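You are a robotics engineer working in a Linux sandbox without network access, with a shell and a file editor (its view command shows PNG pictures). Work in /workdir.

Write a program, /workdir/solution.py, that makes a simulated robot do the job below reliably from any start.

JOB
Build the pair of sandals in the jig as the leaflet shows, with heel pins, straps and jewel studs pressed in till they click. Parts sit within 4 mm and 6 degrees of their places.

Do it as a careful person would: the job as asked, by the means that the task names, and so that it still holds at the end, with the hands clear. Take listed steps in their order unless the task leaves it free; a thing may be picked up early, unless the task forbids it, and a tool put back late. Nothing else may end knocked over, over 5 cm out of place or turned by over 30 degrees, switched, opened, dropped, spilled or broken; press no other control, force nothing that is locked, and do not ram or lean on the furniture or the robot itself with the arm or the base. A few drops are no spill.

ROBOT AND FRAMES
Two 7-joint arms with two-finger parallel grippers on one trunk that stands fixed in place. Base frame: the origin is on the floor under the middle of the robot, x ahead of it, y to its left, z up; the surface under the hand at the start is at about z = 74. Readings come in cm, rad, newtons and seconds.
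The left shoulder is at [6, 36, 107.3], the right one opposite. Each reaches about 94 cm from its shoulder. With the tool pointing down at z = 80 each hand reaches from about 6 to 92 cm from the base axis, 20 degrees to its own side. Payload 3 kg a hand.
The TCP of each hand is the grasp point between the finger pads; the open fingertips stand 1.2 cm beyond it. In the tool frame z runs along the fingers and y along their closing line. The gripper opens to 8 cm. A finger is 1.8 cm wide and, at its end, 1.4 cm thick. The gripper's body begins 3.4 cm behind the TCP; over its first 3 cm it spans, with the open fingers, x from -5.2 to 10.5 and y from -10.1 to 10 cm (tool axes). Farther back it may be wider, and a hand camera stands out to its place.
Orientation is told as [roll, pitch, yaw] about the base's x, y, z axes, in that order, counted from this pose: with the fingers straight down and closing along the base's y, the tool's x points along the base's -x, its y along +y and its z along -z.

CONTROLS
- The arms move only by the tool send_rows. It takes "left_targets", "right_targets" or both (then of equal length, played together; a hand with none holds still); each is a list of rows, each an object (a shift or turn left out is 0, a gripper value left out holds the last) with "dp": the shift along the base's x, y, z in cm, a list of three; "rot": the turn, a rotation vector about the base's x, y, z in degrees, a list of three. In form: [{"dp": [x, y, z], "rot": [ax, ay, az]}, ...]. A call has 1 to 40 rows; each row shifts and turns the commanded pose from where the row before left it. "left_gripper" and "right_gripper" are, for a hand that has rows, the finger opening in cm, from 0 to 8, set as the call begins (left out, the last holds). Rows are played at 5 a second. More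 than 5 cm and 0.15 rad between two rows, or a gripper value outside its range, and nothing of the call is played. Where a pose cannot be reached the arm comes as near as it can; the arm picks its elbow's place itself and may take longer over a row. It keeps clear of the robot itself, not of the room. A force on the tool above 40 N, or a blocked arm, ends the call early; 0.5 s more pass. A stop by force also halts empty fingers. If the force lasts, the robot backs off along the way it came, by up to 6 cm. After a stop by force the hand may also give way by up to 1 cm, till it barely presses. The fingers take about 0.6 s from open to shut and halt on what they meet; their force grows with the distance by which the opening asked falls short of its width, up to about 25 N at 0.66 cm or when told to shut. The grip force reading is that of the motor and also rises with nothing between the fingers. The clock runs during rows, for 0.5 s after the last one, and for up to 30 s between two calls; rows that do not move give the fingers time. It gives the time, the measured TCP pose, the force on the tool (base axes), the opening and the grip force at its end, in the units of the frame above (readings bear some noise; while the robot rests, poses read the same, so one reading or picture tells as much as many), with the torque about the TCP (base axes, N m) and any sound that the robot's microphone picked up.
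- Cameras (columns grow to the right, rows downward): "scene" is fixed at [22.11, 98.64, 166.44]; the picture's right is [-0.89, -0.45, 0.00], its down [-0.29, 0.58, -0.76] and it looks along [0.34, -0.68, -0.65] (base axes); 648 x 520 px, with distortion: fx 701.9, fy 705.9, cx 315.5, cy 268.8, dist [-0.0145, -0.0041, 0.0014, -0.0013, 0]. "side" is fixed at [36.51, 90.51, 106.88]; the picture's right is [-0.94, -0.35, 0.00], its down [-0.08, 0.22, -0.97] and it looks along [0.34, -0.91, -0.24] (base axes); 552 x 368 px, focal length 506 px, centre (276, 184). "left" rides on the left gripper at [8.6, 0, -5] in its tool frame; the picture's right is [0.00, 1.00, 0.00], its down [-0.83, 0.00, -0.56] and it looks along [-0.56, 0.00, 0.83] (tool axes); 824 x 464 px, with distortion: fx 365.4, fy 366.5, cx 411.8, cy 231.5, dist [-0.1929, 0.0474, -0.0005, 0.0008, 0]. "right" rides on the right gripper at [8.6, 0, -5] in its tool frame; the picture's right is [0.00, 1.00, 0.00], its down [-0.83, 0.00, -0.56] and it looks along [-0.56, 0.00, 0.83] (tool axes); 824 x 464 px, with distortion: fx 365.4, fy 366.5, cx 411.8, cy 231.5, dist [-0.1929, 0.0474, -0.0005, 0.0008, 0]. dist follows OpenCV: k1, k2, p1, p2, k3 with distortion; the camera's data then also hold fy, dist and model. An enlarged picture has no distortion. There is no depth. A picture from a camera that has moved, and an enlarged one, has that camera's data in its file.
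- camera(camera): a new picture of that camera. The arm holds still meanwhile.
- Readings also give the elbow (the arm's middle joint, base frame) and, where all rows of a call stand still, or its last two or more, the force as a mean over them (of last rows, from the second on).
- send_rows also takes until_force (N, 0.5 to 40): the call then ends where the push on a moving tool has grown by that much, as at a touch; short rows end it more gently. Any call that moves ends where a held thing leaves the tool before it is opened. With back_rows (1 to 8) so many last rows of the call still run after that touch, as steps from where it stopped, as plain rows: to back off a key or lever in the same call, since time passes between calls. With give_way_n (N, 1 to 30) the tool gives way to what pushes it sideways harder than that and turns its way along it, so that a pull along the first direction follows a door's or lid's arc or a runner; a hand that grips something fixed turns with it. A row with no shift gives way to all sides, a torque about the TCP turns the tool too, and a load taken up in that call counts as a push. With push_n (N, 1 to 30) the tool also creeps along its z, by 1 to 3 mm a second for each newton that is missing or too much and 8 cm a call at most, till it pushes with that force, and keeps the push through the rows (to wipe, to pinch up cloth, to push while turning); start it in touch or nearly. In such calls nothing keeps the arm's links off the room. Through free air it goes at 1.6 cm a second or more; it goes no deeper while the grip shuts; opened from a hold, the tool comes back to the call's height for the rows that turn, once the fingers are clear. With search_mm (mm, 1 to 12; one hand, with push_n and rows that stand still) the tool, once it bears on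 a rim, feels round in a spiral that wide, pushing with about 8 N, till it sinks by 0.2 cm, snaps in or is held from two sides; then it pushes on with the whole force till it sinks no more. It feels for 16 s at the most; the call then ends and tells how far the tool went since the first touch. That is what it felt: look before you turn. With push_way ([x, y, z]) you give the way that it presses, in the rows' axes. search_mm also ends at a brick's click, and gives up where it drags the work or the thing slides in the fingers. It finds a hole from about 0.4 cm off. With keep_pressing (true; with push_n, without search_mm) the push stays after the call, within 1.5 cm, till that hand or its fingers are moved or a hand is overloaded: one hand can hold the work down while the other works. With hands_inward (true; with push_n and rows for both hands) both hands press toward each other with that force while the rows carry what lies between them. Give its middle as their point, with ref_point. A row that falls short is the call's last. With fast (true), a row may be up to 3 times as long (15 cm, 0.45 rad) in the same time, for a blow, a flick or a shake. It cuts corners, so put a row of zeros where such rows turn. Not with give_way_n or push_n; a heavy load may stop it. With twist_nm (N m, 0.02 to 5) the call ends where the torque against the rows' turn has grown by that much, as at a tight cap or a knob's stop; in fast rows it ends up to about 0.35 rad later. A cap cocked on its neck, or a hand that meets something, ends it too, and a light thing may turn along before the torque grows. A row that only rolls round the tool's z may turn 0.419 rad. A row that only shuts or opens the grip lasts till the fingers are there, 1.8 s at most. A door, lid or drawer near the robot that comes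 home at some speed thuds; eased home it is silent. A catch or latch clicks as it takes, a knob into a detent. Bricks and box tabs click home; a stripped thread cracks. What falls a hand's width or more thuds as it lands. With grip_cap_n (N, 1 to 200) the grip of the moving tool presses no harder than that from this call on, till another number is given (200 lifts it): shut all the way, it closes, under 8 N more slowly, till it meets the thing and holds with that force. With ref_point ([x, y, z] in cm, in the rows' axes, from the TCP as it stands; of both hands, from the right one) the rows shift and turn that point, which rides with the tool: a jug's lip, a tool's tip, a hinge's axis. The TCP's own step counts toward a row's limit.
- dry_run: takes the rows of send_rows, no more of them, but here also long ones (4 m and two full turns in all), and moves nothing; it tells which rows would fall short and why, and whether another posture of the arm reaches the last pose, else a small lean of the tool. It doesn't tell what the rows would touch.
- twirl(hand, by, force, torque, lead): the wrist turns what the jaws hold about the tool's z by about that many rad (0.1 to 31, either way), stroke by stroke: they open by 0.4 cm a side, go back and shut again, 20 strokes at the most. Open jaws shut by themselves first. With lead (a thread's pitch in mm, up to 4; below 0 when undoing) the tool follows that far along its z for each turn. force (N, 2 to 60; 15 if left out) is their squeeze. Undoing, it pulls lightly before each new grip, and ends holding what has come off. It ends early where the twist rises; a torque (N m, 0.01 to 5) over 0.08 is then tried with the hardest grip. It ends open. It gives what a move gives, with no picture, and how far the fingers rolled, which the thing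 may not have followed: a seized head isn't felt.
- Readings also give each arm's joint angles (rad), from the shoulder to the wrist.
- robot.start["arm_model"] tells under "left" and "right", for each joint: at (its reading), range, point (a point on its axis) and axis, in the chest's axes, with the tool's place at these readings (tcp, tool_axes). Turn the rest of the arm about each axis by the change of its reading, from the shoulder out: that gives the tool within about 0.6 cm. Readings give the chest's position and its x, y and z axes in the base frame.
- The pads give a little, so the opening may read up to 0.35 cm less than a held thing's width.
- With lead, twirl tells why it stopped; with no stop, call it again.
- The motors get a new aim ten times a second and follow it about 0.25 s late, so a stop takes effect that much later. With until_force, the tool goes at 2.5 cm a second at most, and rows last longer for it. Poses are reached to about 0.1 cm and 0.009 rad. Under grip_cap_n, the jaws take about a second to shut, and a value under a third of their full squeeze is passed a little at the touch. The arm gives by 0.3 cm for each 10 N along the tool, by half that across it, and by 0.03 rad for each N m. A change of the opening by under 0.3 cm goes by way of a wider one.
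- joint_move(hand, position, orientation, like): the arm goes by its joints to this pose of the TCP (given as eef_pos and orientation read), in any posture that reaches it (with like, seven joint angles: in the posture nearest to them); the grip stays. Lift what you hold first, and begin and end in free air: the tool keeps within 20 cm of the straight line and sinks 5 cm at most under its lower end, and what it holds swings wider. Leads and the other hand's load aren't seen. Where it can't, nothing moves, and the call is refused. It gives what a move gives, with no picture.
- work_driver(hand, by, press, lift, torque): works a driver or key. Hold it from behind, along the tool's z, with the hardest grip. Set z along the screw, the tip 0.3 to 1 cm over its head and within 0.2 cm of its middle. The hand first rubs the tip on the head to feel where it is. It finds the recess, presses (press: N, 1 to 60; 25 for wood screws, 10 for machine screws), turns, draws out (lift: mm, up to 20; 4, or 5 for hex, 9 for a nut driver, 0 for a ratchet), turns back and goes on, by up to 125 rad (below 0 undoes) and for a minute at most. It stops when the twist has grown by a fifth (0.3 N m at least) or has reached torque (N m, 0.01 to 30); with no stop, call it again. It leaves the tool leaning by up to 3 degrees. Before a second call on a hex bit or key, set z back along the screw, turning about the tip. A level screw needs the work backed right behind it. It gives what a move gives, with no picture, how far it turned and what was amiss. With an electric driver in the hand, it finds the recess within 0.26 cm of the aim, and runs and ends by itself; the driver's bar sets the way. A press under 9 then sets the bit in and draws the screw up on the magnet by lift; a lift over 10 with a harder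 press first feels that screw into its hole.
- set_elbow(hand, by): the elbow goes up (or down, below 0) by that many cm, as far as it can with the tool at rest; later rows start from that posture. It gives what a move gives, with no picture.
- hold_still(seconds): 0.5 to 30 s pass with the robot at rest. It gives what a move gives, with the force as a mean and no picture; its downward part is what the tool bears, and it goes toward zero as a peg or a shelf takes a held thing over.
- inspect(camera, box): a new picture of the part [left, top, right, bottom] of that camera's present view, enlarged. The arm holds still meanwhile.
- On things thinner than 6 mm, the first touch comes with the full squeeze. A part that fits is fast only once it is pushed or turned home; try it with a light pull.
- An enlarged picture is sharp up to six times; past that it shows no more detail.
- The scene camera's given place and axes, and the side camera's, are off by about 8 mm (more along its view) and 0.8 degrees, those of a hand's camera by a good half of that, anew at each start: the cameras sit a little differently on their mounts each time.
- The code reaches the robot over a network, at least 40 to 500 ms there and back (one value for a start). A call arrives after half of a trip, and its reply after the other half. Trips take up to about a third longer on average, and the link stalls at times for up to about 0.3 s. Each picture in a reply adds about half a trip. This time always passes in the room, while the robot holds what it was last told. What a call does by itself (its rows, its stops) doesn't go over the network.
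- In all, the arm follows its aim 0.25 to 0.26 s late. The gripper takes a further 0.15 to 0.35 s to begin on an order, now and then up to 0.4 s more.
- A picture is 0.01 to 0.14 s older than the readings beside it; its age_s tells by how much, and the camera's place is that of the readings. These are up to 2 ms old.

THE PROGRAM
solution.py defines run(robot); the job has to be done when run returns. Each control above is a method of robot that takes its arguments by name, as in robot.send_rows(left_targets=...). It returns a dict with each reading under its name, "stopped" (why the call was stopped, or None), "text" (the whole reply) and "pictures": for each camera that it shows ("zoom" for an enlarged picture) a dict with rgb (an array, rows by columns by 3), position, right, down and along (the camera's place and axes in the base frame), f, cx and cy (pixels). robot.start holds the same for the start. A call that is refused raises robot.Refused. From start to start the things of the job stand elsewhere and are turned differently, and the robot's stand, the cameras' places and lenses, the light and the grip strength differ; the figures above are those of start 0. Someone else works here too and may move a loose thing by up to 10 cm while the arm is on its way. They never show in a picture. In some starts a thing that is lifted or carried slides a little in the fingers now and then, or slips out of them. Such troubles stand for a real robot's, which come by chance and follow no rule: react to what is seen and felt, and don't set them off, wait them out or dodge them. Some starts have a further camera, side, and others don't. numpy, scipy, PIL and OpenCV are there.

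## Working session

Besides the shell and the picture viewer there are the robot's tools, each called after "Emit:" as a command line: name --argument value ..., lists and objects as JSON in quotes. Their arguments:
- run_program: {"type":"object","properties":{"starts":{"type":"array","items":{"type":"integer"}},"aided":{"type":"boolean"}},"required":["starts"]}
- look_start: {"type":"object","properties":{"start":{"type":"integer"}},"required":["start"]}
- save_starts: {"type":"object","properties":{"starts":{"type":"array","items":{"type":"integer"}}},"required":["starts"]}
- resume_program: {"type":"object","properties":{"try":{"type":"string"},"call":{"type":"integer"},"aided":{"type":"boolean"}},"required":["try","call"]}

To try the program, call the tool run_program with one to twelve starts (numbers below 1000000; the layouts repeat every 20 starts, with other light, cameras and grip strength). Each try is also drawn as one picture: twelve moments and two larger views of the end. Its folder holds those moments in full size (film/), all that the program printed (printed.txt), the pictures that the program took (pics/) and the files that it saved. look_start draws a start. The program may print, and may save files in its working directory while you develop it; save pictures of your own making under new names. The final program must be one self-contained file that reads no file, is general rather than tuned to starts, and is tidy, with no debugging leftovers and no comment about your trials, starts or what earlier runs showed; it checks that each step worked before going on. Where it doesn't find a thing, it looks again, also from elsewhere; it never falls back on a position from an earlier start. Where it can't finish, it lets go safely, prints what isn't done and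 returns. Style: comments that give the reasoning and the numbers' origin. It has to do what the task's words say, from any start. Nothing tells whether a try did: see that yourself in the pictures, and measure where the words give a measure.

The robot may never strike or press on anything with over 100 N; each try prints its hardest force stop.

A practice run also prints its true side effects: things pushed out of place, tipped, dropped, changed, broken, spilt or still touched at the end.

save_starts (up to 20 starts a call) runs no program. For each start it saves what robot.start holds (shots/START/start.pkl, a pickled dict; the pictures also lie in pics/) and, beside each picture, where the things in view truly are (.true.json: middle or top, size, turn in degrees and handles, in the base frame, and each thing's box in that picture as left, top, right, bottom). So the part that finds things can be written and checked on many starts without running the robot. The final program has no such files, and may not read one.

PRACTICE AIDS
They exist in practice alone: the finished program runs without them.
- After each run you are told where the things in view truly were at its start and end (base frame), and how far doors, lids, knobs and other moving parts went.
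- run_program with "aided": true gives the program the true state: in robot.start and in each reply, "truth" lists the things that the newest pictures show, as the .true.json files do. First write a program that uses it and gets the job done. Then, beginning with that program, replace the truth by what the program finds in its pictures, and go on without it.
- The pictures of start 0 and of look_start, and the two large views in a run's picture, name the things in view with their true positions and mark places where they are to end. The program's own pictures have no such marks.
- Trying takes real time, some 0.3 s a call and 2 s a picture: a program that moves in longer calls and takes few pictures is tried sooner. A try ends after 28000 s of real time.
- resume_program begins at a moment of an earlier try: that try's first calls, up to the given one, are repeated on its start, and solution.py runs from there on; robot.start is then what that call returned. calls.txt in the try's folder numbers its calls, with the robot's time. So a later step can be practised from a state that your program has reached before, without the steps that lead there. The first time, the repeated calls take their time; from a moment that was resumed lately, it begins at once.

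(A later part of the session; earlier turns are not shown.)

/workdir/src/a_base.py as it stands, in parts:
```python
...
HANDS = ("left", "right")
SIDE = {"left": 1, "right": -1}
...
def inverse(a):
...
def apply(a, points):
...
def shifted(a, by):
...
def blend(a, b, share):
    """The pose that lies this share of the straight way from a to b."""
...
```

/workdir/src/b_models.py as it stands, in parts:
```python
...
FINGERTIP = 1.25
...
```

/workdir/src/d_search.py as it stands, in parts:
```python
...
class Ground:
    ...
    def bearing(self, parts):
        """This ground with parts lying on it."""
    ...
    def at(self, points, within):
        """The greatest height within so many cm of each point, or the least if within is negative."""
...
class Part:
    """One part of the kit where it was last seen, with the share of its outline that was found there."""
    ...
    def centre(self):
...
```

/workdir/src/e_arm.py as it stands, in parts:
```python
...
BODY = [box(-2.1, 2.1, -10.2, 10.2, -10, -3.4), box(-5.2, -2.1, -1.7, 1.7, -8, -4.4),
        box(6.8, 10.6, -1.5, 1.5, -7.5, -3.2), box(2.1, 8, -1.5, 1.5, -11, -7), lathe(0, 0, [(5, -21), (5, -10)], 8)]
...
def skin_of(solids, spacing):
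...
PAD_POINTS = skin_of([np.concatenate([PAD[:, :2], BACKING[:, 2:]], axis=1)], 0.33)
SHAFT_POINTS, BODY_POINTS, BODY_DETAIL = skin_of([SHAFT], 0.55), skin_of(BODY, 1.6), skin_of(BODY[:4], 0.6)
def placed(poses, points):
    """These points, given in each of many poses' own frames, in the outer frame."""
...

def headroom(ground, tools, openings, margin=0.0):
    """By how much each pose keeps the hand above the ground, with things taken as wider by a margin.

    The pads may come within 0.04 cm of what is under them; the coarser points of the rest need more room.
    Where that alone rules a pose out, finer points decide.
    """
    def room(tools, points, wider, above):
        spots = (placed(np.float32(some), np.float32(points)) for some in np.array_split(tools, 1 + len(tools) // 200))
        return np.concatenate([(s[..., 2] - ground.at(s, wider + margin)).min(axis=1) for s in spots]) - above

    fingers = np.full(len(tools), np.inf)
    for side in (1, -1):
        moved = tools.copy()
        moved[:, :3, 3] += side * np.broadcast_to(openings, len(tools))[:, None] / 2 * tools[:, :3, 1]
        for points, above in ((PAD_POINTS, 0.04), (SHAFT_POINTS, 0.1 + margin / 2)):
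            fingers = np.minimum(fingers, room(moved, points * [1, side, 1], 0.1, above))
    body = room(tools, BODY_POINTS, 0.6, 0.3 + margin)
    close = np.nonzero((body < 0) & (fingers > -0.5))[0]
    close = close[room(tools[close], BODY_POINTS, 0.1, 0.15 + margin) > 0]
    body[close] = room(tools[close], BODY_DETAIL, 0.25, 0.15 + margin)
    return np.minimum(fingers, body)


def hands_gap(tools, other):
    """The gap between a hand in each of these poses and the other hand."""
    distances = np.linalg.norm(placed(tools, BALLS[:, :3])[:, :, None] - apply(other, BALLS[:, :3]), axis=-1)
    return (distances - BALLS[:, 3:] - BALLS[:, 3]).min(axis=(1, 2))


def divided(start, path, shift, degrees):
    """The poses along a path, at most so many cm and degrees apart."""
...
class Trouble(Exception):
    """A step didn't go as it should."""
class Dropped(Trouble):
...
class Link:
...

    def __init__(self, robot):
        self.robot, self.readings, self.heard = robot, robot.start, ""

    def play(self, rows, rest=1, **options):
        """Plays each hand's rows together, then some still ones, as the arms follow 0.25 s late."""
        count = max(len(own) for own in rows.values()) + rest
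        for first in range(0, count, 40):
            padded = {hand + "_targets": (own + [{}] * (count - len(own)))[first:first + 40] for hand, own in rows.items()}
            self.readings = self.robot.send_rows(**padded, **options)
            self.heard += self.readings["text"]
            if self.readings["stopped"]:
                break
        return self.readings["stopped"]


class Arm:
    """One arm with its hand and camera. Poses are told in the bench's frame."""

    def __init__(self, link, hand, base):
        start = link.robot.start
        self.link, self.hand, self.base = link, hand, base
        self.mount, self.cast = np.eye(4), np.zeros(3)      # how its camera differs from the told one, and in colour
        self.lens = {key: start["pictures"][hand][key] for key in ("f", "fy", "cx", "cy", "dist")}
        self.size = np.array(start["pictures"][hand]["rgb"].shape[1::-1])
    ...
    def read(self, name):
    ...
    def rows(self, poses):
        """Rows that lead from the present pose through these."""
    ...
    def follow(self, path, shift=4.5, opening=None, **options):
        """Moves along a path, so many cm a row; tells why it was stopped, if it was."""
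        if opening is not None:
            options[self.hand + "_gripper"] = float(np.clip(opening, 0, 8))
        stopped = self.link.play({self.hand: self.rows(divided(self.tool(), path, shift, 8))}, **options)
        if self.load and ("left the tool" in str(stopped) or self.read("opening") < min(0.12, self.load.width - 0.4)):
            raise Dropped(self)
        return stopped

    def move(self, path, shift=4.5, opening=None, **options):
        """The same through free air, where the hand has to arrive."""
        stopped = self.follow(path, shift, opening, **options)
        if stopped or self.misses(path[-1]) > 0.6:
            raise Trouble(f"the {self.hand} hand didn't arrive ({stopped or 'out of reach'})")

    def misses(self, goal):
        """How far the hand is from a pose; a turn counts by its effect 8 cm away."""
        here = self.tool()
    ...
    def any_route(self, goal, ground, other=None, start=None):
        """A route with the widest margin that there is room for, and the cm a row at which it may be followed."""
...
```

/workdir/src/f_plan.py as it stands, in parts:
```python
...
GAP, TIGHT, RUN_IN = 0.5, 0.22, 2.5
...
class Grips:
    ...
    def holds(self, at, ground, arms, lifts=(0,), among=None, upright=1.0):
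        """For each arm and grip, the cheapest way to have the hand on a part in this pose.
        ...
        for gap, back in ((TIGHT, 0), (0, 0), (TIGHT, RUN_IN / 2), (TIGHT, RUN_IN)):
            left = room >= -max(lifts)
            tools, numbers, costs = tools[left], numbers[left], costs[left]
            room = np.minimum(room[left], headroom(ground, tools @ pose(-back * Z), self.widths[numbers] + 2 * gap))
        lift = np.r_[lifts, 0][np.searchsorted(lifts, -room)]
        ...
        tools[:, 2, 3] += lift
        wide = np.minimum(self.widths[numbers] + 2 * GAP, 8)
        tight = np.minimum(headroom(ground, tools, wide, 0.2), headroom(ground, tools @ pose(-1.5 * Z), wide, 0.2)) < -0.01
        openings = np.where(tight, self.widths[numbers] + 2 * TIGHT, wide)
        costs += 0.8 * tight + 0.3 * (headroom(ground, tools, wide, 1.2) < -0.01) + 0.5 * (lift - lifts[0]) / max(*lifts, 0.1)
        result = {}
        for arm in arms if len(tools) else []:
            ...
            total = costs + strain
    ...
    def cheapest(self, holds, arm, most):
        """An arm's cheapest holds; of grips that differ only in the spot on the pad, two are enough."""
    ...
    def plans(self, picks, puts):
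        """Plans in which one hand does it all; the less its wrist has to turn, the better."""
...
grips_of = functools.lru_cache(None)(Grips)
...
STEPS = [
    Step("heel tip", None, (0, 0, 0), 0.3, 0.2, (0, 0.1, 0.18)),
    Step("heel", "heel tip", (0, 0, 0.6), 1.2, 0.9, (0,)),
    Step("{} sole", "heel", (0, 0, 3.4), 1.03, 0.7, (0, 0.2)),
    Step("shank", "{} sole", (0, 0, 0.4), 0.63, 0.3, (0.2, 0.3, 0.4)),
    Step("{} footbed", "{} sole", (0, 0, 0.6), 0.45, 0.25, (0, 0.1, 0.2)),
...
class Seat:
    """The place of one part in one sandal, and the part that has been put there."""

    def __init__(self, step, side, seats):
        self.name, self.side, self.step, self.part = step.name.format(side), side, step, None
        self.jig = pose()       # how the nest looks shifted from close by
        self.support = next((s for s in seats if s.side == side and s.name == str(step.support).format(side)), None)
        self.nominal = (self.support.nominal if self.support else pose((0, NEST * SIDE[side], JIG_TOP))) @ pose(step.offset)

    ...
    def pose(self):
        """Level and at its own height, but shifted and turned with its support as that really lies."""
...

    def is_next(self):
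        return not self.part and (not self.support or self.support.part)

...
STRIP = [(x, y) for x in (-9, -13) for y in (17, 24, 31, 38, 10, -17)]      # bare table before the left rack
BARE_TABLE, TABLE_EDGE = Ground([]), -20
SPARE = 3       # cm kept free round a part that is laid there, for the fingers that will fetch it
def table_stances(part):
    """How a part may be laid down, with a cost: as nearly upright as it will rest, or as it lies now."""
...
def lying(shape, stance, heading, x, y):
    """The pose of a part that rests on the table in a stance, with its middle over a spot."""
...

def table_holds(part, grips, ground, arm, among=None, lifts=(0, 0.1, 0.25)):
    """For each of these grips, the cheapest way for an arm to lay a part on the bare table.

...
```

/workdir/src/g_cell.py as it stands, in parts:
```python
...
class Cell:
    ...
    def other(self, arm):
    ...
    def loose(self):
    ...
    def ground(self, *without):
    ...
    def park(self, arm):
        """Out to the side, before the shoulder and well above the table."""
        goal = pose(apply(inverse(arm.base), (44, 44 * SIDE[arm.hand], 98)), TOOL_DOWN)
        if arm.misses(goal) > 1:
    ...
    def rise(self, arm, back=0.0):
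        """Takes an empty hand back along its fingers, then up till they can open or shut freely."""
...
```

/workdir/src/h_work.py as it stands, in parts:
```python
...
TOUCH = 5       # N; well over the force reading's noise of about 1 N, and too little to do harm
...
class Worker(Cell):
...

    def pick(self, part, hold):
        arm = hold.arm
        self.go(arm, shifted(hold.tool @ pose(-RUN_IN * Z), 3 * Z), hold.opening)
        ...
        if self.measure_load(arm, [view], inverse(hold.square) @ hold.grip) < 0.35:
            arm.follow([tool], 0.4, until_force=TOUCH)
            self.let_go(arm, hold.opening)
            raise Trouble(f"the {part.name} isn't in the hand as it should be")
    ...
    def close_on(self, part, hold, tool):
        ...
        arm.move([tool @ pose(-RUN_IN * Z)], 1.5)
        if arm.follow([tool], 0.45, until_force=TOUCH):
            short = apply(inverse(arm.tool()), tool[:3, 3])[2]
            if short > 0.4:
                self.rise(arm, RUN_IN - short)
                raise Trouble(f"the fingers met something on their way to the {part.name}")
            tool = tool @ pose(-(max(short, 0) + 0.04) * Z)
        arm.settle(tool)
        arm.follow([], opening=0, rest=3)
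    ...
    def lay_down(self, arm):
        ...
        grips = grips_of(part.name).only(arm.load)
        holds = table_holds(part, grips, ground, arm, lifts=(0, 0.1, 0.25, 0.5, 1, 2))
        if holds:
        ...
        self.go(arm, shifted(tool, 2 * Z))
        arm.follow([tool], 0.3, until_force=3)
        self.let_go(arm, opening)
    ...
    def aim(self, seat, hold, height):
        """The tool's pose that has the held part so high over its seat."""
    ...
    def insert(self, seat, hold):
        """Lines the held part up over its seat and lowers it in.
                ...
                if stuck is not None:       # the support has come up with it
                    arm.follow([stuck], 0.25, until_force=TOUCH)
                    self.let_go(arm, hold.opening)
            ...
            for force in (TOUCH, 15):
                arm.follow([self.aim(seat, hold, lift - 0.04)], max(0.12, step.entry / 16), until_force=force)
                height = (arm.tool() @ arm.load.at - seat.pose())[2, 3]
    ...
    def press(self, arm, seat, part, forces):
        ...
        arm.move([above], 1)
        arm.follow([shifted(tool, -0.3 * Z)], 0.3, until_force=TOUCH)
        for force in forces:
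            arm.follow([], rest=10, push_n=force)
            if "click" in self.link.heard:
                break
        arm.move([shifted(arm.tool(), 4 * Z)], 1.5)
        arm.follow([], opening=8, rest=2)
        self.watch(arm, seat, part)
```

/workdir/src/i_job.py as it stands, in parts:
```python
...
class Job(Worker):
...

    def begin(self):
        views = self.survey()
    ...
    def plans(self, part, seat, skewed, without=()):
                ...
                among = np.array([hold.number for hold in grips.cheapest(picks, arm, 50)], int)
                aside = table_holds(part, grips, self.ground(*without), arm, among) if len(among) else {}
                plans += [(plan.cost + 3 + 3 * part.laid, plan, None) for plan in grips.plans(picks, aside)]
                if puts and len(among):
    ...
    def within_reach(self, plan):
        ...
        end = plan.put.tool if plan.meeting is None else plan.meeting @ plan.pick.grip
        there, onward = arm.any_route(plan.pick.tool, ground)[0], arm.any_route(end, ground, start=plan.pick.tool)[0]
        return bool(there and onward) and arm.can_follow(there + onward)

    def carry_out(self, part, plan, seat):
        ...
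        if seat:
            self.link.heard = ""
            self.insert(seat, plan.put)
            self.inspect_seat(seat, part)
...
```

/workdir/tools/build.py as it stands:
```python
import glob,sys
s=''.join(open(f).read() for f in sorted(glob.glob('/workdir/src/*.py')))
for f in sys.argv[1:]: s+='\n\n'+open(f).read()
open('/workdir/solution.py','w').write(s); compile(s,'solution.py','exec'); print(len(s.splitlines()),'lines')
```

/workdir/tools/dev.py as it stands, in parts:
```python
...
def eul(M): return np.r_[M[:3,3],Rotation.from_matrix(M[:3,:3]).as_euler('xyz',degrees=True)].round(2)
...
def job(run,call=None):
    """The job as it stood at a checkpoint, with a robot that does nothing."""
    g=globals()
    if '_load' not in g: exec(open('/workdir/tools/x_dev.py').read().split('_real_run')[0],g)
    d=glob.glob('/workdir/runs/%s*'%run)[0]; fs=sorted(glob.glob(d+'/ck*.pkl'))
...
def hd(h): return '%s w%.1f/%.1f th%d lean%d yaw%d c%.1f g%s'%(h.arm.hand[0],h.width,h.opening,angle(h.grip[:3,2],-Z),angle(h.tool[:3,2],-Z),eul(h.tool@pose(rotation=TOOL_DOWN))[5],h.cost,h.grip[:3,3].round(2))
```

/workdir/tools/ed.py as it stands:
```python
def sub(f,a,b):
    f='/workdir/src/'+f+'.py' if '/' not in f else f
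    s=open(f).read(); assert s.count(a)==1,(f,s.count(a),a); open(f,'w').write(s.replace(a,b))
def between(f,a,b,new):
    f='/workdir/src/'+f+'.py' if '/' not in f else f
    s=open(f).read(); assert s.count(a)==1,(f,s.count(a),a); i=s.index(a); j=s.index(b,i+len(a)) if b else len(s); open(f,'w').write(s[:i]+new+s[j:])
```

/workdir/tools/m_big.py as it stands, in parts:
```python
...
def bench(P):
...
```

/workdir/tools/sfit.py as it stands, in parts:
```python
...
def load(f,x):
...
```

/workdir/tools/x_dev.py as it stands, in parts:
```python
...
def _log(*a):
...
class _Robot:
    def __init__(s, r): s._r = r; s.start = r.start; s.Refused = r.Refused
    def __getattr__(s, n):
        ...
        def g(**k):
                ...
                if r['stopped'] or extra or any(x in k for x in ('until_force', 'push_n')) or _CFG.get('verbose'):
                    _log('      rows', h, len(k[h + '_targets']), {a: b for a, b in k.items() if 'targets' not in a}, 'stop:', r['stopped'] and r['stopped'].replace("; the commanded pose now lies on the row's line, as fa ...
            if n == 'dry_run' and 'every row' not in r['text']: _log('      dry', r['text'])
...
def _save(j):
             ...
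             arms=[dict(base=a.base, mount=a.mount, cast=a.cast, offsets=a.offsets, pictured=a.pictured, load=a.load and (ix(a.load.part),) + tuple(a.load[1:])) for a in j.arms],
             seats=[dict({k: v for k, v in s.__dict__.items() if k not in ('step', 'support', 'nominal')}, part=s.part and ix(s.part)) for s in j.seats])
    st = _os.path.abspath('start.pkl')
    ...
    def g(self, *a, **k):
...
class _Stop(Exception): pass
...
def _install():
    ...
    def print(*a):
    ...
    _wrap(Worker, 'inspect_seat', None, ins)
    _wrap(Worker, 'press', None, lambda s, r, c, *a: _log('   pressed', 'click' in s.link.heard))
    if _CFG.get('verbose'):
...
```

View /workdir/view/a.png

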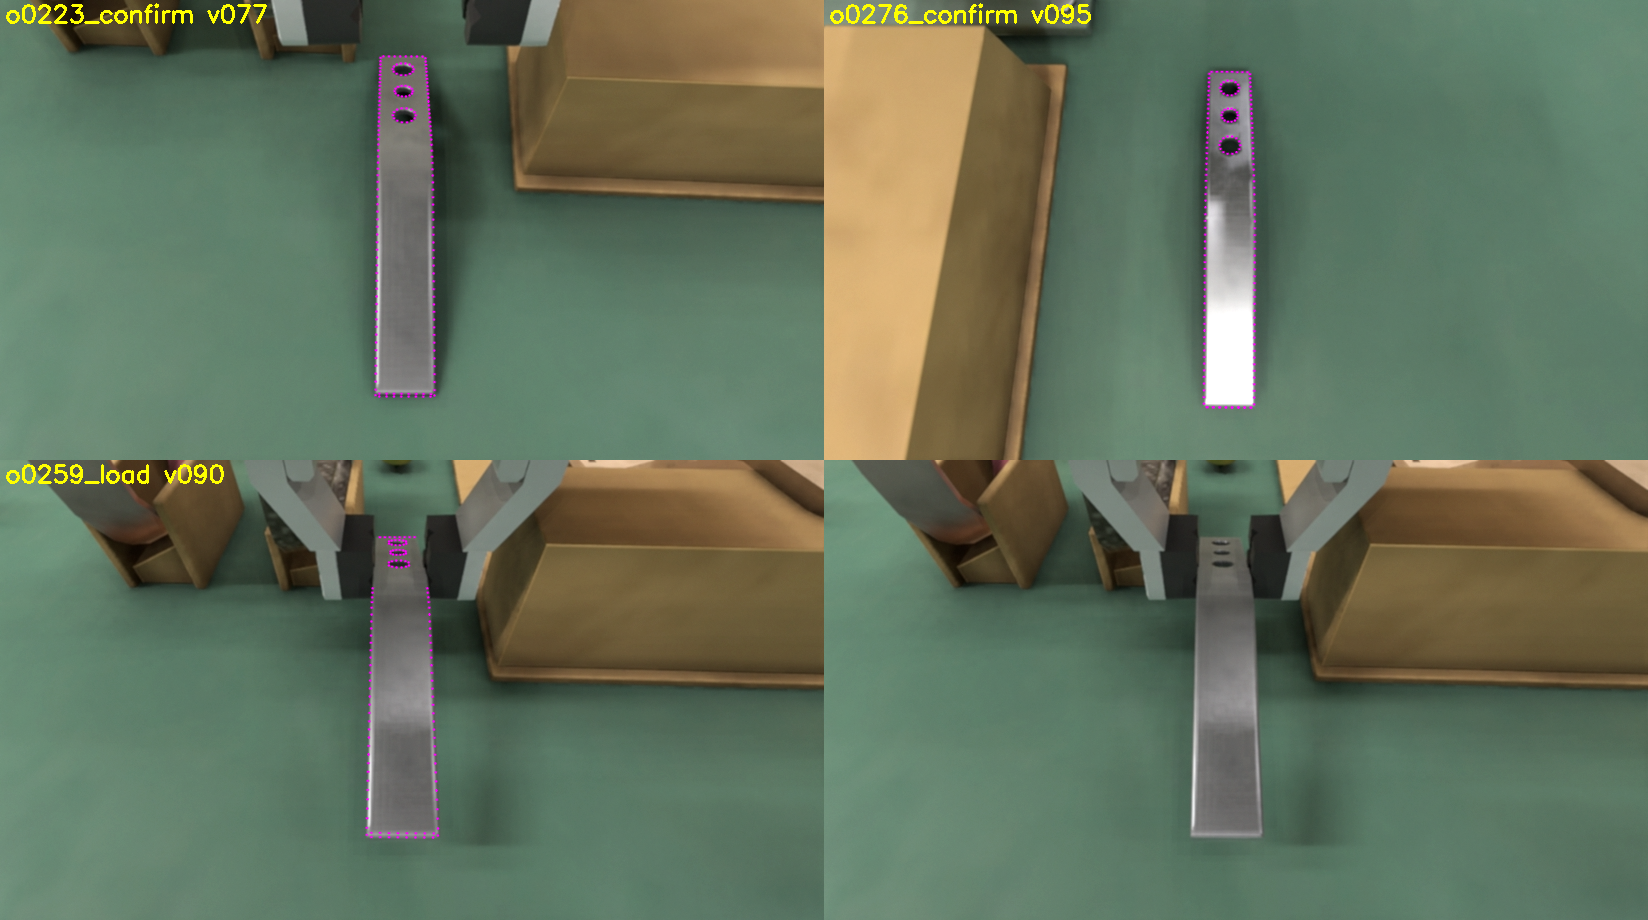

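```bash
cd /workdir && cat > /tmp/t.py <<'EOF'
import sys; sys.path.insert(0,'/workdir/tools')
from dev import *
for call,pos in ((219,(3.47,0,.96)),(273,(3.3,0,.97))):
    j=job('015_start31',call)
    seat=[s for s in j.seats if not s.part][0]
    p=max([p for p in j.loose() if p.name=='shank'],key=lambda p:p.centre()[1])
    G=grips_of('shank'); g=j.ground(p); picks=G.holds(p.at,g,j.arms)
    h=min([h for h in picks.values() if np.abs(h.grip[:3,3]-pos).max()<.02 and h.arm.hand=='left'],key=lambda h:h.cost); print(hd(h),eul(h.tool))
    for nm,pts in [('pad+',PAD_POINTS+.97*Y),('pad-',(PAD_POINTS+.97*Y)*[1,-1,1]),('sh+',SHAFT_POINTS+.97*Y),('sh-',(SHAFT_POINTS+.97*Y)*[1,-1,1])]+[('body%d'%i,skin_of([b],.3)) for i,b in enumerate(BODY)]:
        P=apply(h.tool,pts)
        print('  ',nm,[ (w,round(float((P[:,2]-g.at(P,w)).min()),2)) for w in (0,.3,.6,1)], pts[(P[:,2]-g.at(P,0.3)).argmin()].round(1))
EOF
OMP_NUM_THREADS=1 python /tmp/t.py; ls runs/015_start31/film
```

```text
l w1.5/1.9 th8 lean8 yaw2 c1.1 g[3.47 0.   0.96] [  -2.83   41.12    2.63  179.99   -8.59 -177.73]
   pad+ [(0, 1.31), (0.3, 1.31), (0.6, 1.31), (1, 1.31)] [-0.6  1.   1.2]
   pad- [(0, 1.31), (0.3, 1.31), (0.6, 1.31), (1, 0.91)] [-0.6 -2.4  1.2]
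   sh+ [(0, 3.0), (0.3, 3.0), (0.6, 3.0), (1, 3.0)] [-0.9  1.8 -0.5]
   sh- [(0, 2.99), (0.3, 2.99), (0.6, -0.16), (1, -0.9)] [-0.9 -2.5 -0.5]
   body0 [(0, 0.68), (0.3, 0.68), (0.6, 0.68), (1, 0.16)] [ -2.1 -10.2  -3.4]
   body1 [(0, 3.21), (0.3, 1.76), (0.6, 1.76), (1, 1.76)] [-5.2  1.5 -4.4]
   body2 [(0, 6.81), (0.3, 6.81), (0.6, 6.81), (1, 6.81)] [ 6.8 -1.5 -3.2]
   body3 [(0, 9.87), (0.3, 9.87), (0.6, 9.87), (1, 9.87)] [ 2.1 -1.5 -7. ]
   body4 [(0, 7.21), (0.3, 7.13), (0.6, 7.05), (1, 6.98)] [ -2.6  -3.9 -10. ]
l w1.5/1.9 th0 lean17 yaw-89 c1.5 g[3.3  0.   0.97] [  -8.83   16.43    2.59 -179.99  -17.61   90.25]
   pad+ [(0, 1.23), (0.3, 1.23), (0.6, 1.23), (1, 1.23)] [-0.6  2.4  1.2]
   pad- [(0, 1.23), (0.3, 1.23), (0.6, 1.23), (1, 1.23)] [-0.6 -1.   1.2]
   sh+ [(0, 2.8), (0.3, 2.8), (0.6, 2.8), (1, 2.8)] [-0.9  2.5 -0.5]
   sh- [(0, 2.8), (0.3, 2.8), (0.6, 2.8), (1, 2.8)] [-0.9 -1.8 -0.5]
   body0 [(0, 0.2), (0.3, 0.2), (0.6, 0.2), (1, 0.2)] [-2.1 10.2 -3.4]
   body1 [(0, 5.21), (0.3, 5.21), (0.6, 5.21), (1, 5.21)] [-5.2  1.7 -4.4]
   body2 [(0, 7.7), (0.3, 7.7), (0.6, 7.7), (1, 7.7)] [ 6.8  1.5 -3.2]
   body3 [(0, 9.9), (0.3, 9.9), (0.6, 9.9), (1, 9.9)] [ 2.1  1.5 -7. ]
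   body4 [(0, 10.61), (0.3, 10.61), (0.6, 10.61), (1, 10.61)] [ -5.   0. -10.]
00_0s.png
01_27s.png
02_79s.png
03_108s.png
04_138s.png
05_175s.png
06_210s.png
07_276s.png
08_328s.png
09_406s.png
10_485s.png
11_588s.png
```

```bash
cd /workdir && cat > /tmp/e1.py <<'EOF'
import sys; sys.path.insert(0,'/workdir/tools')
from ed import *
between('e_arm','def headroom(','def hands_gap(','''def room_under(ground, tools, points, wider):
    """For each pose, the least height of these points of the tool over things that are taken as so much wider."""
    spots = (placed(np.float32(some), np.float32(points)) for some in np.array_split(tools, 1 + len(tools) // 200))
    return np.concatenate([(s[..., 2] - ground.at(s, wider)).min(axis=1) for s in spots])


def finger_room(ground, tools, openings, margin=0.0):
    """The pads may come within 0.04 cm of what is under them; the coarser points of the shafts need more room."""
    room = np.full(len(tools), np.inf)
    for side in (1, -1):
        moved = tools.copy()
        moved[:, :3, 3] += side * np.broadcast_to(openings, len(tools))[:, None] / 2 * tools[:, :3, 1]
        for points, above in ((PAD_POINTS, 0.04), (SHAFT_POINTS, 0.1 + margin / 2)):
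            room = np.minimum(room, room_under(ground, moved, points * [1, side, 1], 0.1 + margin) - above)
    return room


def headroom(ground, tools, openings, margin=0.0):
    """By how much each pose keeps the hand above the ground, with things taken as wider by a margin.

    The body's coarse points need much room. Where that alone rules a pose out, finer points decide.
    """
    fingers = finger_room(ground, tools, openings, margin)
    body = room_under(ground, tools, BODY_POINTS, 0.6 + margin) - 0.4 - margin
    close = np.nonzero((body < 0) & (fingers > -0.5))[0]
    close = close[room_under(ground, tools[close], BODY_POINTS, 0.1 + margin) > 0.25 + margin]
    body[close] = room_under(ground, tools[close], BODY_DETAIL, 0.25 + margin) - 0.25 - margin
    return np.minimum(fingers, body)


''')
sub('e_arm','''self.robot, self.readings, self.heard = robot, robot.start, ""''','''self.robot, self.readings, self.clicks = robot, robot.start, 0''')
sub('e_arm','''            self.heard += self.readings["text"]
''','''            self.clicks += sum(str(self.readings.get("heard")).count(word) for word in ("snap", "click"))
''')
sub('e_arm','''        stopped = self.link.play({self.hand: self.rows(divided(self.tool(), path, shift, 8))}, **options)
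        if self.load and ("left the tool" in str(stopped) or self.read("opening") < min(0.12, self.load.width - 0.4)):
            raise Dropped(self)
        return stopped
''','''        stopped = self.link.play({self.hand: self.rows(divided(self.tool(), path, shift, 8))}, **options)
        gone = "left the tool" in str(stopped)
        if self.load and (gone or self.read("opening") < min(0.12, self.load.width - 0.4)):
            raise Dropped(self)
        return self.follow(path, shift, **options) if gone else stopped      # a loss may be told one call late

    def feel(self, goal, force):
        """Goes straight to a pose or to a touch. It slows down toward the end, where a touch is likeliest."""
        here = self.tool()
        length = np.linalg.norm((goal - here)[:3, 3])
        path = [blend(goal, here, left / length) for left in (0.9, 0.65, 0.45, 0.3, 0.15) if left < length - 0.1]
        return self.follow(path + [goal], 0.4, until_force=force)
''')
sub('e_arm','''        """The same through free air, where the hand has to arrive."""
        stopped = self.follow(path, shift, opening, **options)
''','''        """Follows a path through free air, where the hand has to arrive. After a push it falls short at first."""
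        stopped = self.follow(path, shift, opening, **options)
        if not stopped and 0.4 < self.misses(path[-1]) < 2.5:
            stopped = self.follow(path[-1:], 1)
''')
# ---- plan
sub('f_plan','''        tight = np.minimum(headroom(ground, tools, wide, 0.2), headroom(ground, tools @ pose(-1.5 * Z), wide, 0.2)) < -0.01
        openings = np.where(tight, self.widths[numbers] + 2 * TIGHT, wide)
        costs += 0.8 * tight + 0.3 * (headroom(ground, tools, wide, 1.2) < -0.01) + 0.5 * (lift - lifts[0]) / max(*lifts, 0.1)
''','''        tight = np.minimum(finger_room(ground, tools, wide, 0.2), finger_room(ground, tools @ pose(-1.5 * Z), wide, 0.2)) < -0.01
        openings = np.where(tight, self.widths[numbers] + 2 * TIGHT, wide)
        costs += 0.8 * tight + 0.5 * (lift - lifts[0]) / max(*lifts, 0.1)
        for margin, cost in ((0.35, 0.8), (0.7, 0.4), (1.2, 0.2)):
            costs += cost * (headroom(ground, tools, openings, margin) < -0.01)
''')
sub('f_plan','0.63, 0.3, (0.2, 0.3, 0.4))','0.63, 0.3, (0.2, 0.3, 0.4, 0.5))')
sub('f_plan','''    def __init__(self, step, side, seats):
        self.name, self.side, self.step, self.part = step.name.format(side), side, step, None
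''','''    def __init__(self, step, side, seats):
        self.name, self.side, self.step, self.part = step.name.format(side), side, step, None
        self.earlier, self.usual = list(seats), None
''')
sub('f_plan','''    def is_next(self):''','''    def usual_holds(self, bare, arms):
        """The best few holds with which it will be filled, once the parts before it are in place."""
        if self.usual is None:
            grips, ground = grips_of(self.name), bare.bearing([Part(seat.name, seat.nominal) for seat in self.earlier])
            holds = grips.holds(self.nominal, ground, arms, self.step.lifts, upright=3)
            self.usual = {(arm, hold.number): hold for arm in arms for hold in grips.cheapest(holds, arm, 40)}
        return self.usual

    def is_next(self):''')
between('f_plan','def table_holds(',None,'''def table_spots(part, ground, hand):
    """For each stance and heading, a pose on the bare table on a hand's side, with its cost."""
    for (extra, stance), heading in itertools.product(table_stances(part), range(-150, 181, 30)):
        for number, (x, y) in enumerate(STRIP):
            at = lying(part.shape, stance, heading, x, y * SIDE[hand])
            points = apply(at, part.shape.points)
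            if points[:, 0].min() > TABLE_EDGE + 2 and ground.at(points, SPARE).max() == 0:
                yield extra + 0.02 * number, at
                break
''')
sub('h_work','''    def pick(self, part, hold):
''','''    def __init__(self, robot):
        super().__init__(robot)
        self.seats = []
        for step, side in itertools.product(STEPS, HANDS):
            self.seats.append(Seat(step, side, self.seats))

    def table_holds(self, part, grips, ground, arm, among=None, lifts=(0, 0.1, 0.25)):
        """For each grip, the best way for an arm to lay a part on the table; what it then takes to seat it counts too."""
        usual, result = grips_of(part.name), {}
        seats = [seat.usual_holds(self.bench.bare, self.arms) for seat in self.seats if seat.name == part.name and not seat.part]
        numbers = np.unique([number for puts in seats for _, number in puts]).astype(int)
        for cost, at in table_spots(part, ground, arm.hand):
            holds = grips.holds(at, ground, [arm], lifts, among)
            picks = usual.holds(at, ground, self.arms, among=numbers) if holds and len(numbers) else {}
            onward = min([plan.cost for puts in seats for plan in usual.plans(picks, puts)] + [7])
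            for key, hold in holds.items():
                total = hold.cost + cost + 0.6 * onward
                if key not in result or total < result[key].cost:
                    result[key] = hold._replace(cost=total)
        return result

    def pick(self, part, hold):
''')
sub('h_work','holds = table_holds(part,','holds = self.table_holds(part,')
sub('h_work','''        if arm.follow([tool], 0.45, until_force=TOUCH):
            short = apply(inverse(arm.tool()), tool[:3, 3])[2]
            if short > 0.4:
                self.rise(arm, RUN_IN - short)
                raise Trouble(f"the fingers met something on their way to the {part.name}")
            tool = tool @ pose(-(max(short, 0) + 0.04) * Z)
''','''        if arm.feel(tool, TOUCH):
            short = max(apply(inverse(arm.tool()), tool[:3, 3])[2], 0)
            tool = tool @ pose(-(short + 0.03) * Z)
            x, y, z = apply(inverse(tool), part.points()).T
            between = (np.abs(x) < 0.9) & (np.abs(y) < hold.width / 2 + 0.3)
            if short > 0.4 or not (between & (z < FINGERTIP - 0.2)).any():       # less than that slips out
                self.rise(arm, RUN_IN - short)
                raise Trouble(f"the hand met something on its way to the {part.name}")
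''')
sub('h_work','''            arm.follow([tool], 0.4, until_force=TOUCH)
''','''            arm.feel(tool, TOUCH)
''')
sub('h_work','arm.follow([tool], 0.3, until_force=3)','arm.feel(tool, 3)')
sub('h_work','arm.follow([stuck], 0.25, until_force=TOUCH)','arm.feel(stuck, TOUCH)')
sub('h_work','''arm.follow([self.aim(seat, hold, lift - 0.04)], max(0.12, step.entry / 16), until_force=force)''','''arm.follow([self.aim(seat, hold, lift - 0.04)], max(0.12, step.entry / 20), until_force=force)''')
sub('h_work','''        arm.follow([shifted(tool, -0.3 * Z)], 0.3, until_force=TOUCH)
        for force in forces:
            arm.follow([], rest=10, push_n=force)
            if "click" in self.link.heard:
                break
        arm.move([shifted(arm.tool(), 4 * Z)], 1.5)
''','''        arm.follow([shifted(tool, -0.3 * Z)], 0.2, until_force=TOUCH)
        for force in forces:
            arm.follow([], rest=10, push_n=force)
        arm.move([shifted(arm.tool(), 4.5 * Z)], 1.5)
''')
between('i_job','    def __init__(self, robot):','    def begin(','')
sub('i_job','aside = table_holds(part,','aside = self.table_holds(part,')
sub('i_job','plan.cost + 3 + 3 * part.laid','plan.cost + 2 + 3 * part.laid')
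sub('i_job','''            self.link.heard = ""
''','')
sub('i_job','''        there, onward = arm.any_route(plan.pick.tool, ground)[0], arm.any_route(end, ground, start=plan.pick.tool)[0]
''','''        there, onward = (arm.any_route(goal, ground, self.other(arm).tool(), start)[0]
                         for start, goal in ((None, plan.pick.tool), (plan.pick.tool, end)))
''')
sub('g_cell','(44, 44 * SIDE[arm.hand], 98)','(42, 57 * SIDE[arm.hand], 101)')
f='/workdir/tools/x_dev.py'
sub(f,'''_log('   pressed', 'click' in s.link.heard))''','''_log('   pressed', s.link.clicks))''')
sub(f,'''if k not in ('step', 'support', 'nominal')}''','''if k not in ('step', 'support', 'nominal', 'earlier', 'usual')}''')
sub(f,'''r['text'].split('time_s')[0][-300:].strip() if 'push_n' in k else '')''','''(r['text'].split('time_s')[0][-300:].strip(), r[h + '_eef_pos']) if 'push_n' in k else '')''')
EOF
python /tmp/e1.py && python tools/build.py tools/x_dev.py && cat > /tmp/t.py <<'EOF'
import sys; sys.path.insert(0,'/workdir/tools')
from dev import *
for run,call,name in (('015_start31',219,'shank'),('015_start20',359,'pin'),('015_start24',359,'pin'),('015_start33',44,'left sole')):
    j=job(run,call)
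    seat=[s for s in j.seats if not s.part and s.name==name][0]; print(seat)
    p=max([p for p in j.loose() if p.name==name],key=lambda p:p.centre()[1]); print(eul(p.at),len(p.failures))
    t=time.time()
    for pl,g in j.plans(p,seat if seat.is_next() else None,False)[:4]: print(round(pl.cost,1),hd(pl.pick),'|',hd(pl.put),str(g), eul(pl.put.tool@inverse(pl.put.grip)) if not g else '', pl.meeting is not None)
    print('%.1f s'%(time.time()-t))
EOF
OMP_NUM_THREADS=1 python /tmp/t.py
```

```text
2549 lines
shank of the left sandal
[   0.19   41.24    0.67   -0.01  -17.59 -177.73] 0
3.4 l w1.5/1.9 th17 lean0 yaw2 c1.4 g[2.14 0.   1.13] | l w1.5/2.5 th17 lean17 yaw179 c1.0 g[2.14 0.   1.13] shank of the left sandal  False
3.9 l w1.5/1.9 th17 lean0 yaw-177 c1.6 g[2.14 0.   1.13] | l w1.5/2.5 th17 lean17 yaw0 c1.0 g[2.14 0.   1.13] shank of the left sandal  False
6.7 l w1.5/1.9 th36 lean18 yaw2 c2.7 g[1.92 0.   1.1 ] | l w1.5/2.5 th36 lean36 yaw179 c2.8 g[1.92 0.   1.1 ] shank of the left sandal  False
7.2 l w1.5/1.9 th36 lean18 yaw-177 c2.9 g[1.92 0.   1.1 ] | l w1.5/2.5 th36 lean36 yaw0 c2.8 g[1.92 0.   1.1 ] shank of the left sandal  False
2.2 s
pin of the left sandal
[-10.93  38.73   1.72  70.87 -14.2  -92.89] 0
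7.0 l w3.4/4.4 th53 lean21 yaw1 c2.0 g[0.61 0.   0.6 ] | l w3.4/4.4 th53 lean53 yaw0 c4.5 g[0.61 0.   0.6 ] pin of the left sandal  False
7.1 l w3.4/4.4 th27 lean44 yaw172 c5.1 g[-0.34  0.    0.83] | l w3.4/4.4 th27 lean27 yaw149 c1.3 g[-0.34  0.    0.83] pin of the left sandal  False
7.6 l w3.4/4.4 th53 lean17 yaw-7 c2.6 g[0.31 0.   0.38] | l w3.4/4.4 th53 lean53 yaw-30 c4.7 g[0.31 0.   0.38] pin of the left sandal  False
2.9 l w3.4/4.4 th89 lean18 yaw-7 c0.2 g[0.38 0.   0.16] | l w3.4/4.4 th89 lean18 yaw0 c2.6 g[0.38 0.   0.16] None [-11.04  17.     1.61   0.   -71.58  -0.  ] False
18.4 s
pin of the left sandal
[ 19.95  17.2    2.18   8.27  78.31 -35.98] 0
3.3 l w0.5/1.5 th90 lean11 yaw-44 c0.1 g[-0.75  0.   -1.9 ] | r w3.4/4.4 th0 lean0 yaw-179 c0.2 g[0.   0.   0.54] pin of the left sandal  True
4.1 r w3.4/4.4 th89 lean18 yaw135 c1.0 g[1.1  0.   0.16] | r w3.4/4.4 th89 lean18 yaw0 c2.4 g[1.1  0.   0.16] None [-11.04 -17.     1.61   0.   -71.58  -0.  ] False
4.7 l w3.4/4.4 th72 lean6 yaw-44 c0.2 g[-1.05  0.    0.5 ] | l w3.4/4.4 th72 lean0 yaw-120 c3.5 g[-1.05  0.    0.5 ] None [ -10.02   29.23    1.61   -0.     71.58 -120.  ] False
4.7 r w3.4/4.4 th72 lean15 yaw140 c1.3 g[1.05 0.   0.5 ] | r w3.4/4.4 th72 lean0 yaw0 c2.4 g[1.05 0.   0.5 ] None [-11.04 -17.     1.61   0.   -71.58  -0.  ] False
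19.6 s
left sole of the left sandal
[  5.64  -7.35   1.69  -0.25 -17.62 120.5 ] 0
2.1 l w5.6/6.6 th17 lean0 yaw-59 c0.2 g[1.93 0.   1.01] | l w5.6/6.6 th17 lean0 yaw-90 c1.5 g[1.93 0.   1.01] None [-13.     8.38   0.83   0.   -17.32  90.  ] False
2.1 r w5.6/6.6 th8 lean8 yaw-59 c0.6 g[1.76 0.   0.68] | r w5.6/6.6 th8 lean8 yaw90 c1.0 g[1.76 0.   0.68] None [-13.    -8.38   0.83  -0.   -17.32 -90.  ] False
2.8 l w5.6/6.6 th0 lean17 yaw-59 c0.8 g[2.2 0.  1.2] | l w5.6/6.6 th0 lean17 yaw-90 c1.3 g[2.2 0.  1.2] None [-13.     8.38   0.83   0.   -17.32  90.  ] False
3.3 l w5.6/6.6 th36 lean18 yaw-59 c0.2 g[2.14 0.   0.91] | l w5.6/6.6 th36 lean18 yaw-90 c2.7 g[2.14 0.   0.91] None [-13.     8.38   0.83  -0.   -17.32  90.  ] False
3.6 s
```

```bash
cd /workdir && (OMP_NUM_THREADS=1 timeout 570 python tools/t_reach.py 1 2 3 5 6 7 8 > /tmp/r1.txt 2>&1 &  OMP_NUM_THREADS=1 timeout 570 python tools/t_reach.py 9 10 12 14 15 17 18 > /tmp/r2.txt 2>&1; wait); cut -c1-170 /tmp/r1.txt /tmp/r2.txt
```

```text
L2 low strap [ 35.2 -26.9   1.9] yaw 25 tilt 0 dist 89.1 SKEW 799 r w6.2/7.2 th23 lean23 c1.4 room12.0 g1.3 roll12 5.6s
L3 pin [ 38.1 -29.2   0.9] yaw -59 tilt 71 dist 92.6  1 r w0.5/1.5 th108 lean36 c2.7 room5.3 g1.9 roll0 0.1s
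L3 heel tip [38.7 24.7  1.1] yaw -94 tilt 11 dist 91.2 SKEW 0 None 6.9s
L3 stud [-0.6 39.2  0.4] yaw -178 tilt 36 dist 58.6 SKEW 0 None 3.7s
L5 heel tip [41.6 29.4  0.9] yaw 51 tilt 0 dist 93.9 SKEW 0 None 0.2s
L5 shank [ 7.7 41.9  0.1] yaw -168 tilt 17 dist 64.9  3 l w1.5/2.5 th18 lean35 c2.0 room13.4 g1.0 roll0 0.1s
L7 tall strap [ 41.3 -30.6   2.8] yaw 154 tilt 0 dist 93.4 SKEW 742 r w2.5/3.5 th32 lean32 c1.4 room13.3 g2.5 roll11 6.5s
L8 shank [ 3.6 40.7  0.1] yaw -178 tilt 17 dist 62.5 SKEW 0 None 5.8s
L9 stud [37.2 26.2  0.8] yaw 25 tilt 0 dist 90.0 SKEW 8 l w2.0/3.0 th19 lean20 c1.1 room9.8 g1.6 roll4 0.9s
L10 shank [ 5.8 40.4  0.1] yaw -13 tilt 17 dist 62.0  1 l w1.5/1.9 th63 lean45 c3.2 room15.5 g1.7 roll0 0.2s
L10 stud [39.3 29.8  0.8] yaw 1 tilt 0 dist 92.3 SKEW 5 l w2.0/3.0 th51 lean51 c4.0 room2.2 g1.7 roll8 0.3s
L14 low strap [ 36.7 -32.    1.9] yaw 5 tilt 0 dist 89.0 SKEW 1475 r w1.8/2.8 th12 lean13 c0.5 room15.1 g1.6 roll13 5.7s
L15 low strap [ 39.5 -27.3   1.9] yaw 59 tilt 0 dist 91.8 SKEW 2 r w0.7/1.7 th50 lean50 c3.2 room8.9 g3.6 roll9 0.5s
L17 low strap [42.2 27.5  1.9] yaw 120 tilt 0 dist 94.2 SKEW 9 l w1.2/2.2 th49 lean49 c2.3 room3.1 g4.1 roll2 0.4s
L17 heel tip [ 39.2 -25.5   0.9] yaw 159 tilt 0 dist 93.4 SKEW 1 r w3.5/4.5 th49 lean49 c3.6 room6.5 g2.4 roll2 7.2s
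L18 heel tip [41.  27.9  0.9] yaw 34 tilt 0 dist 93.4 SKEW 0 None 0.2s
L18 heel tip [ 39.1 -28.    0.9] yaw 127 tilt 0 dist 92.9  2 r w3.0/4.0 th45 lean45 c2.8 room6.7 g0.8 roll0 0.1s
```

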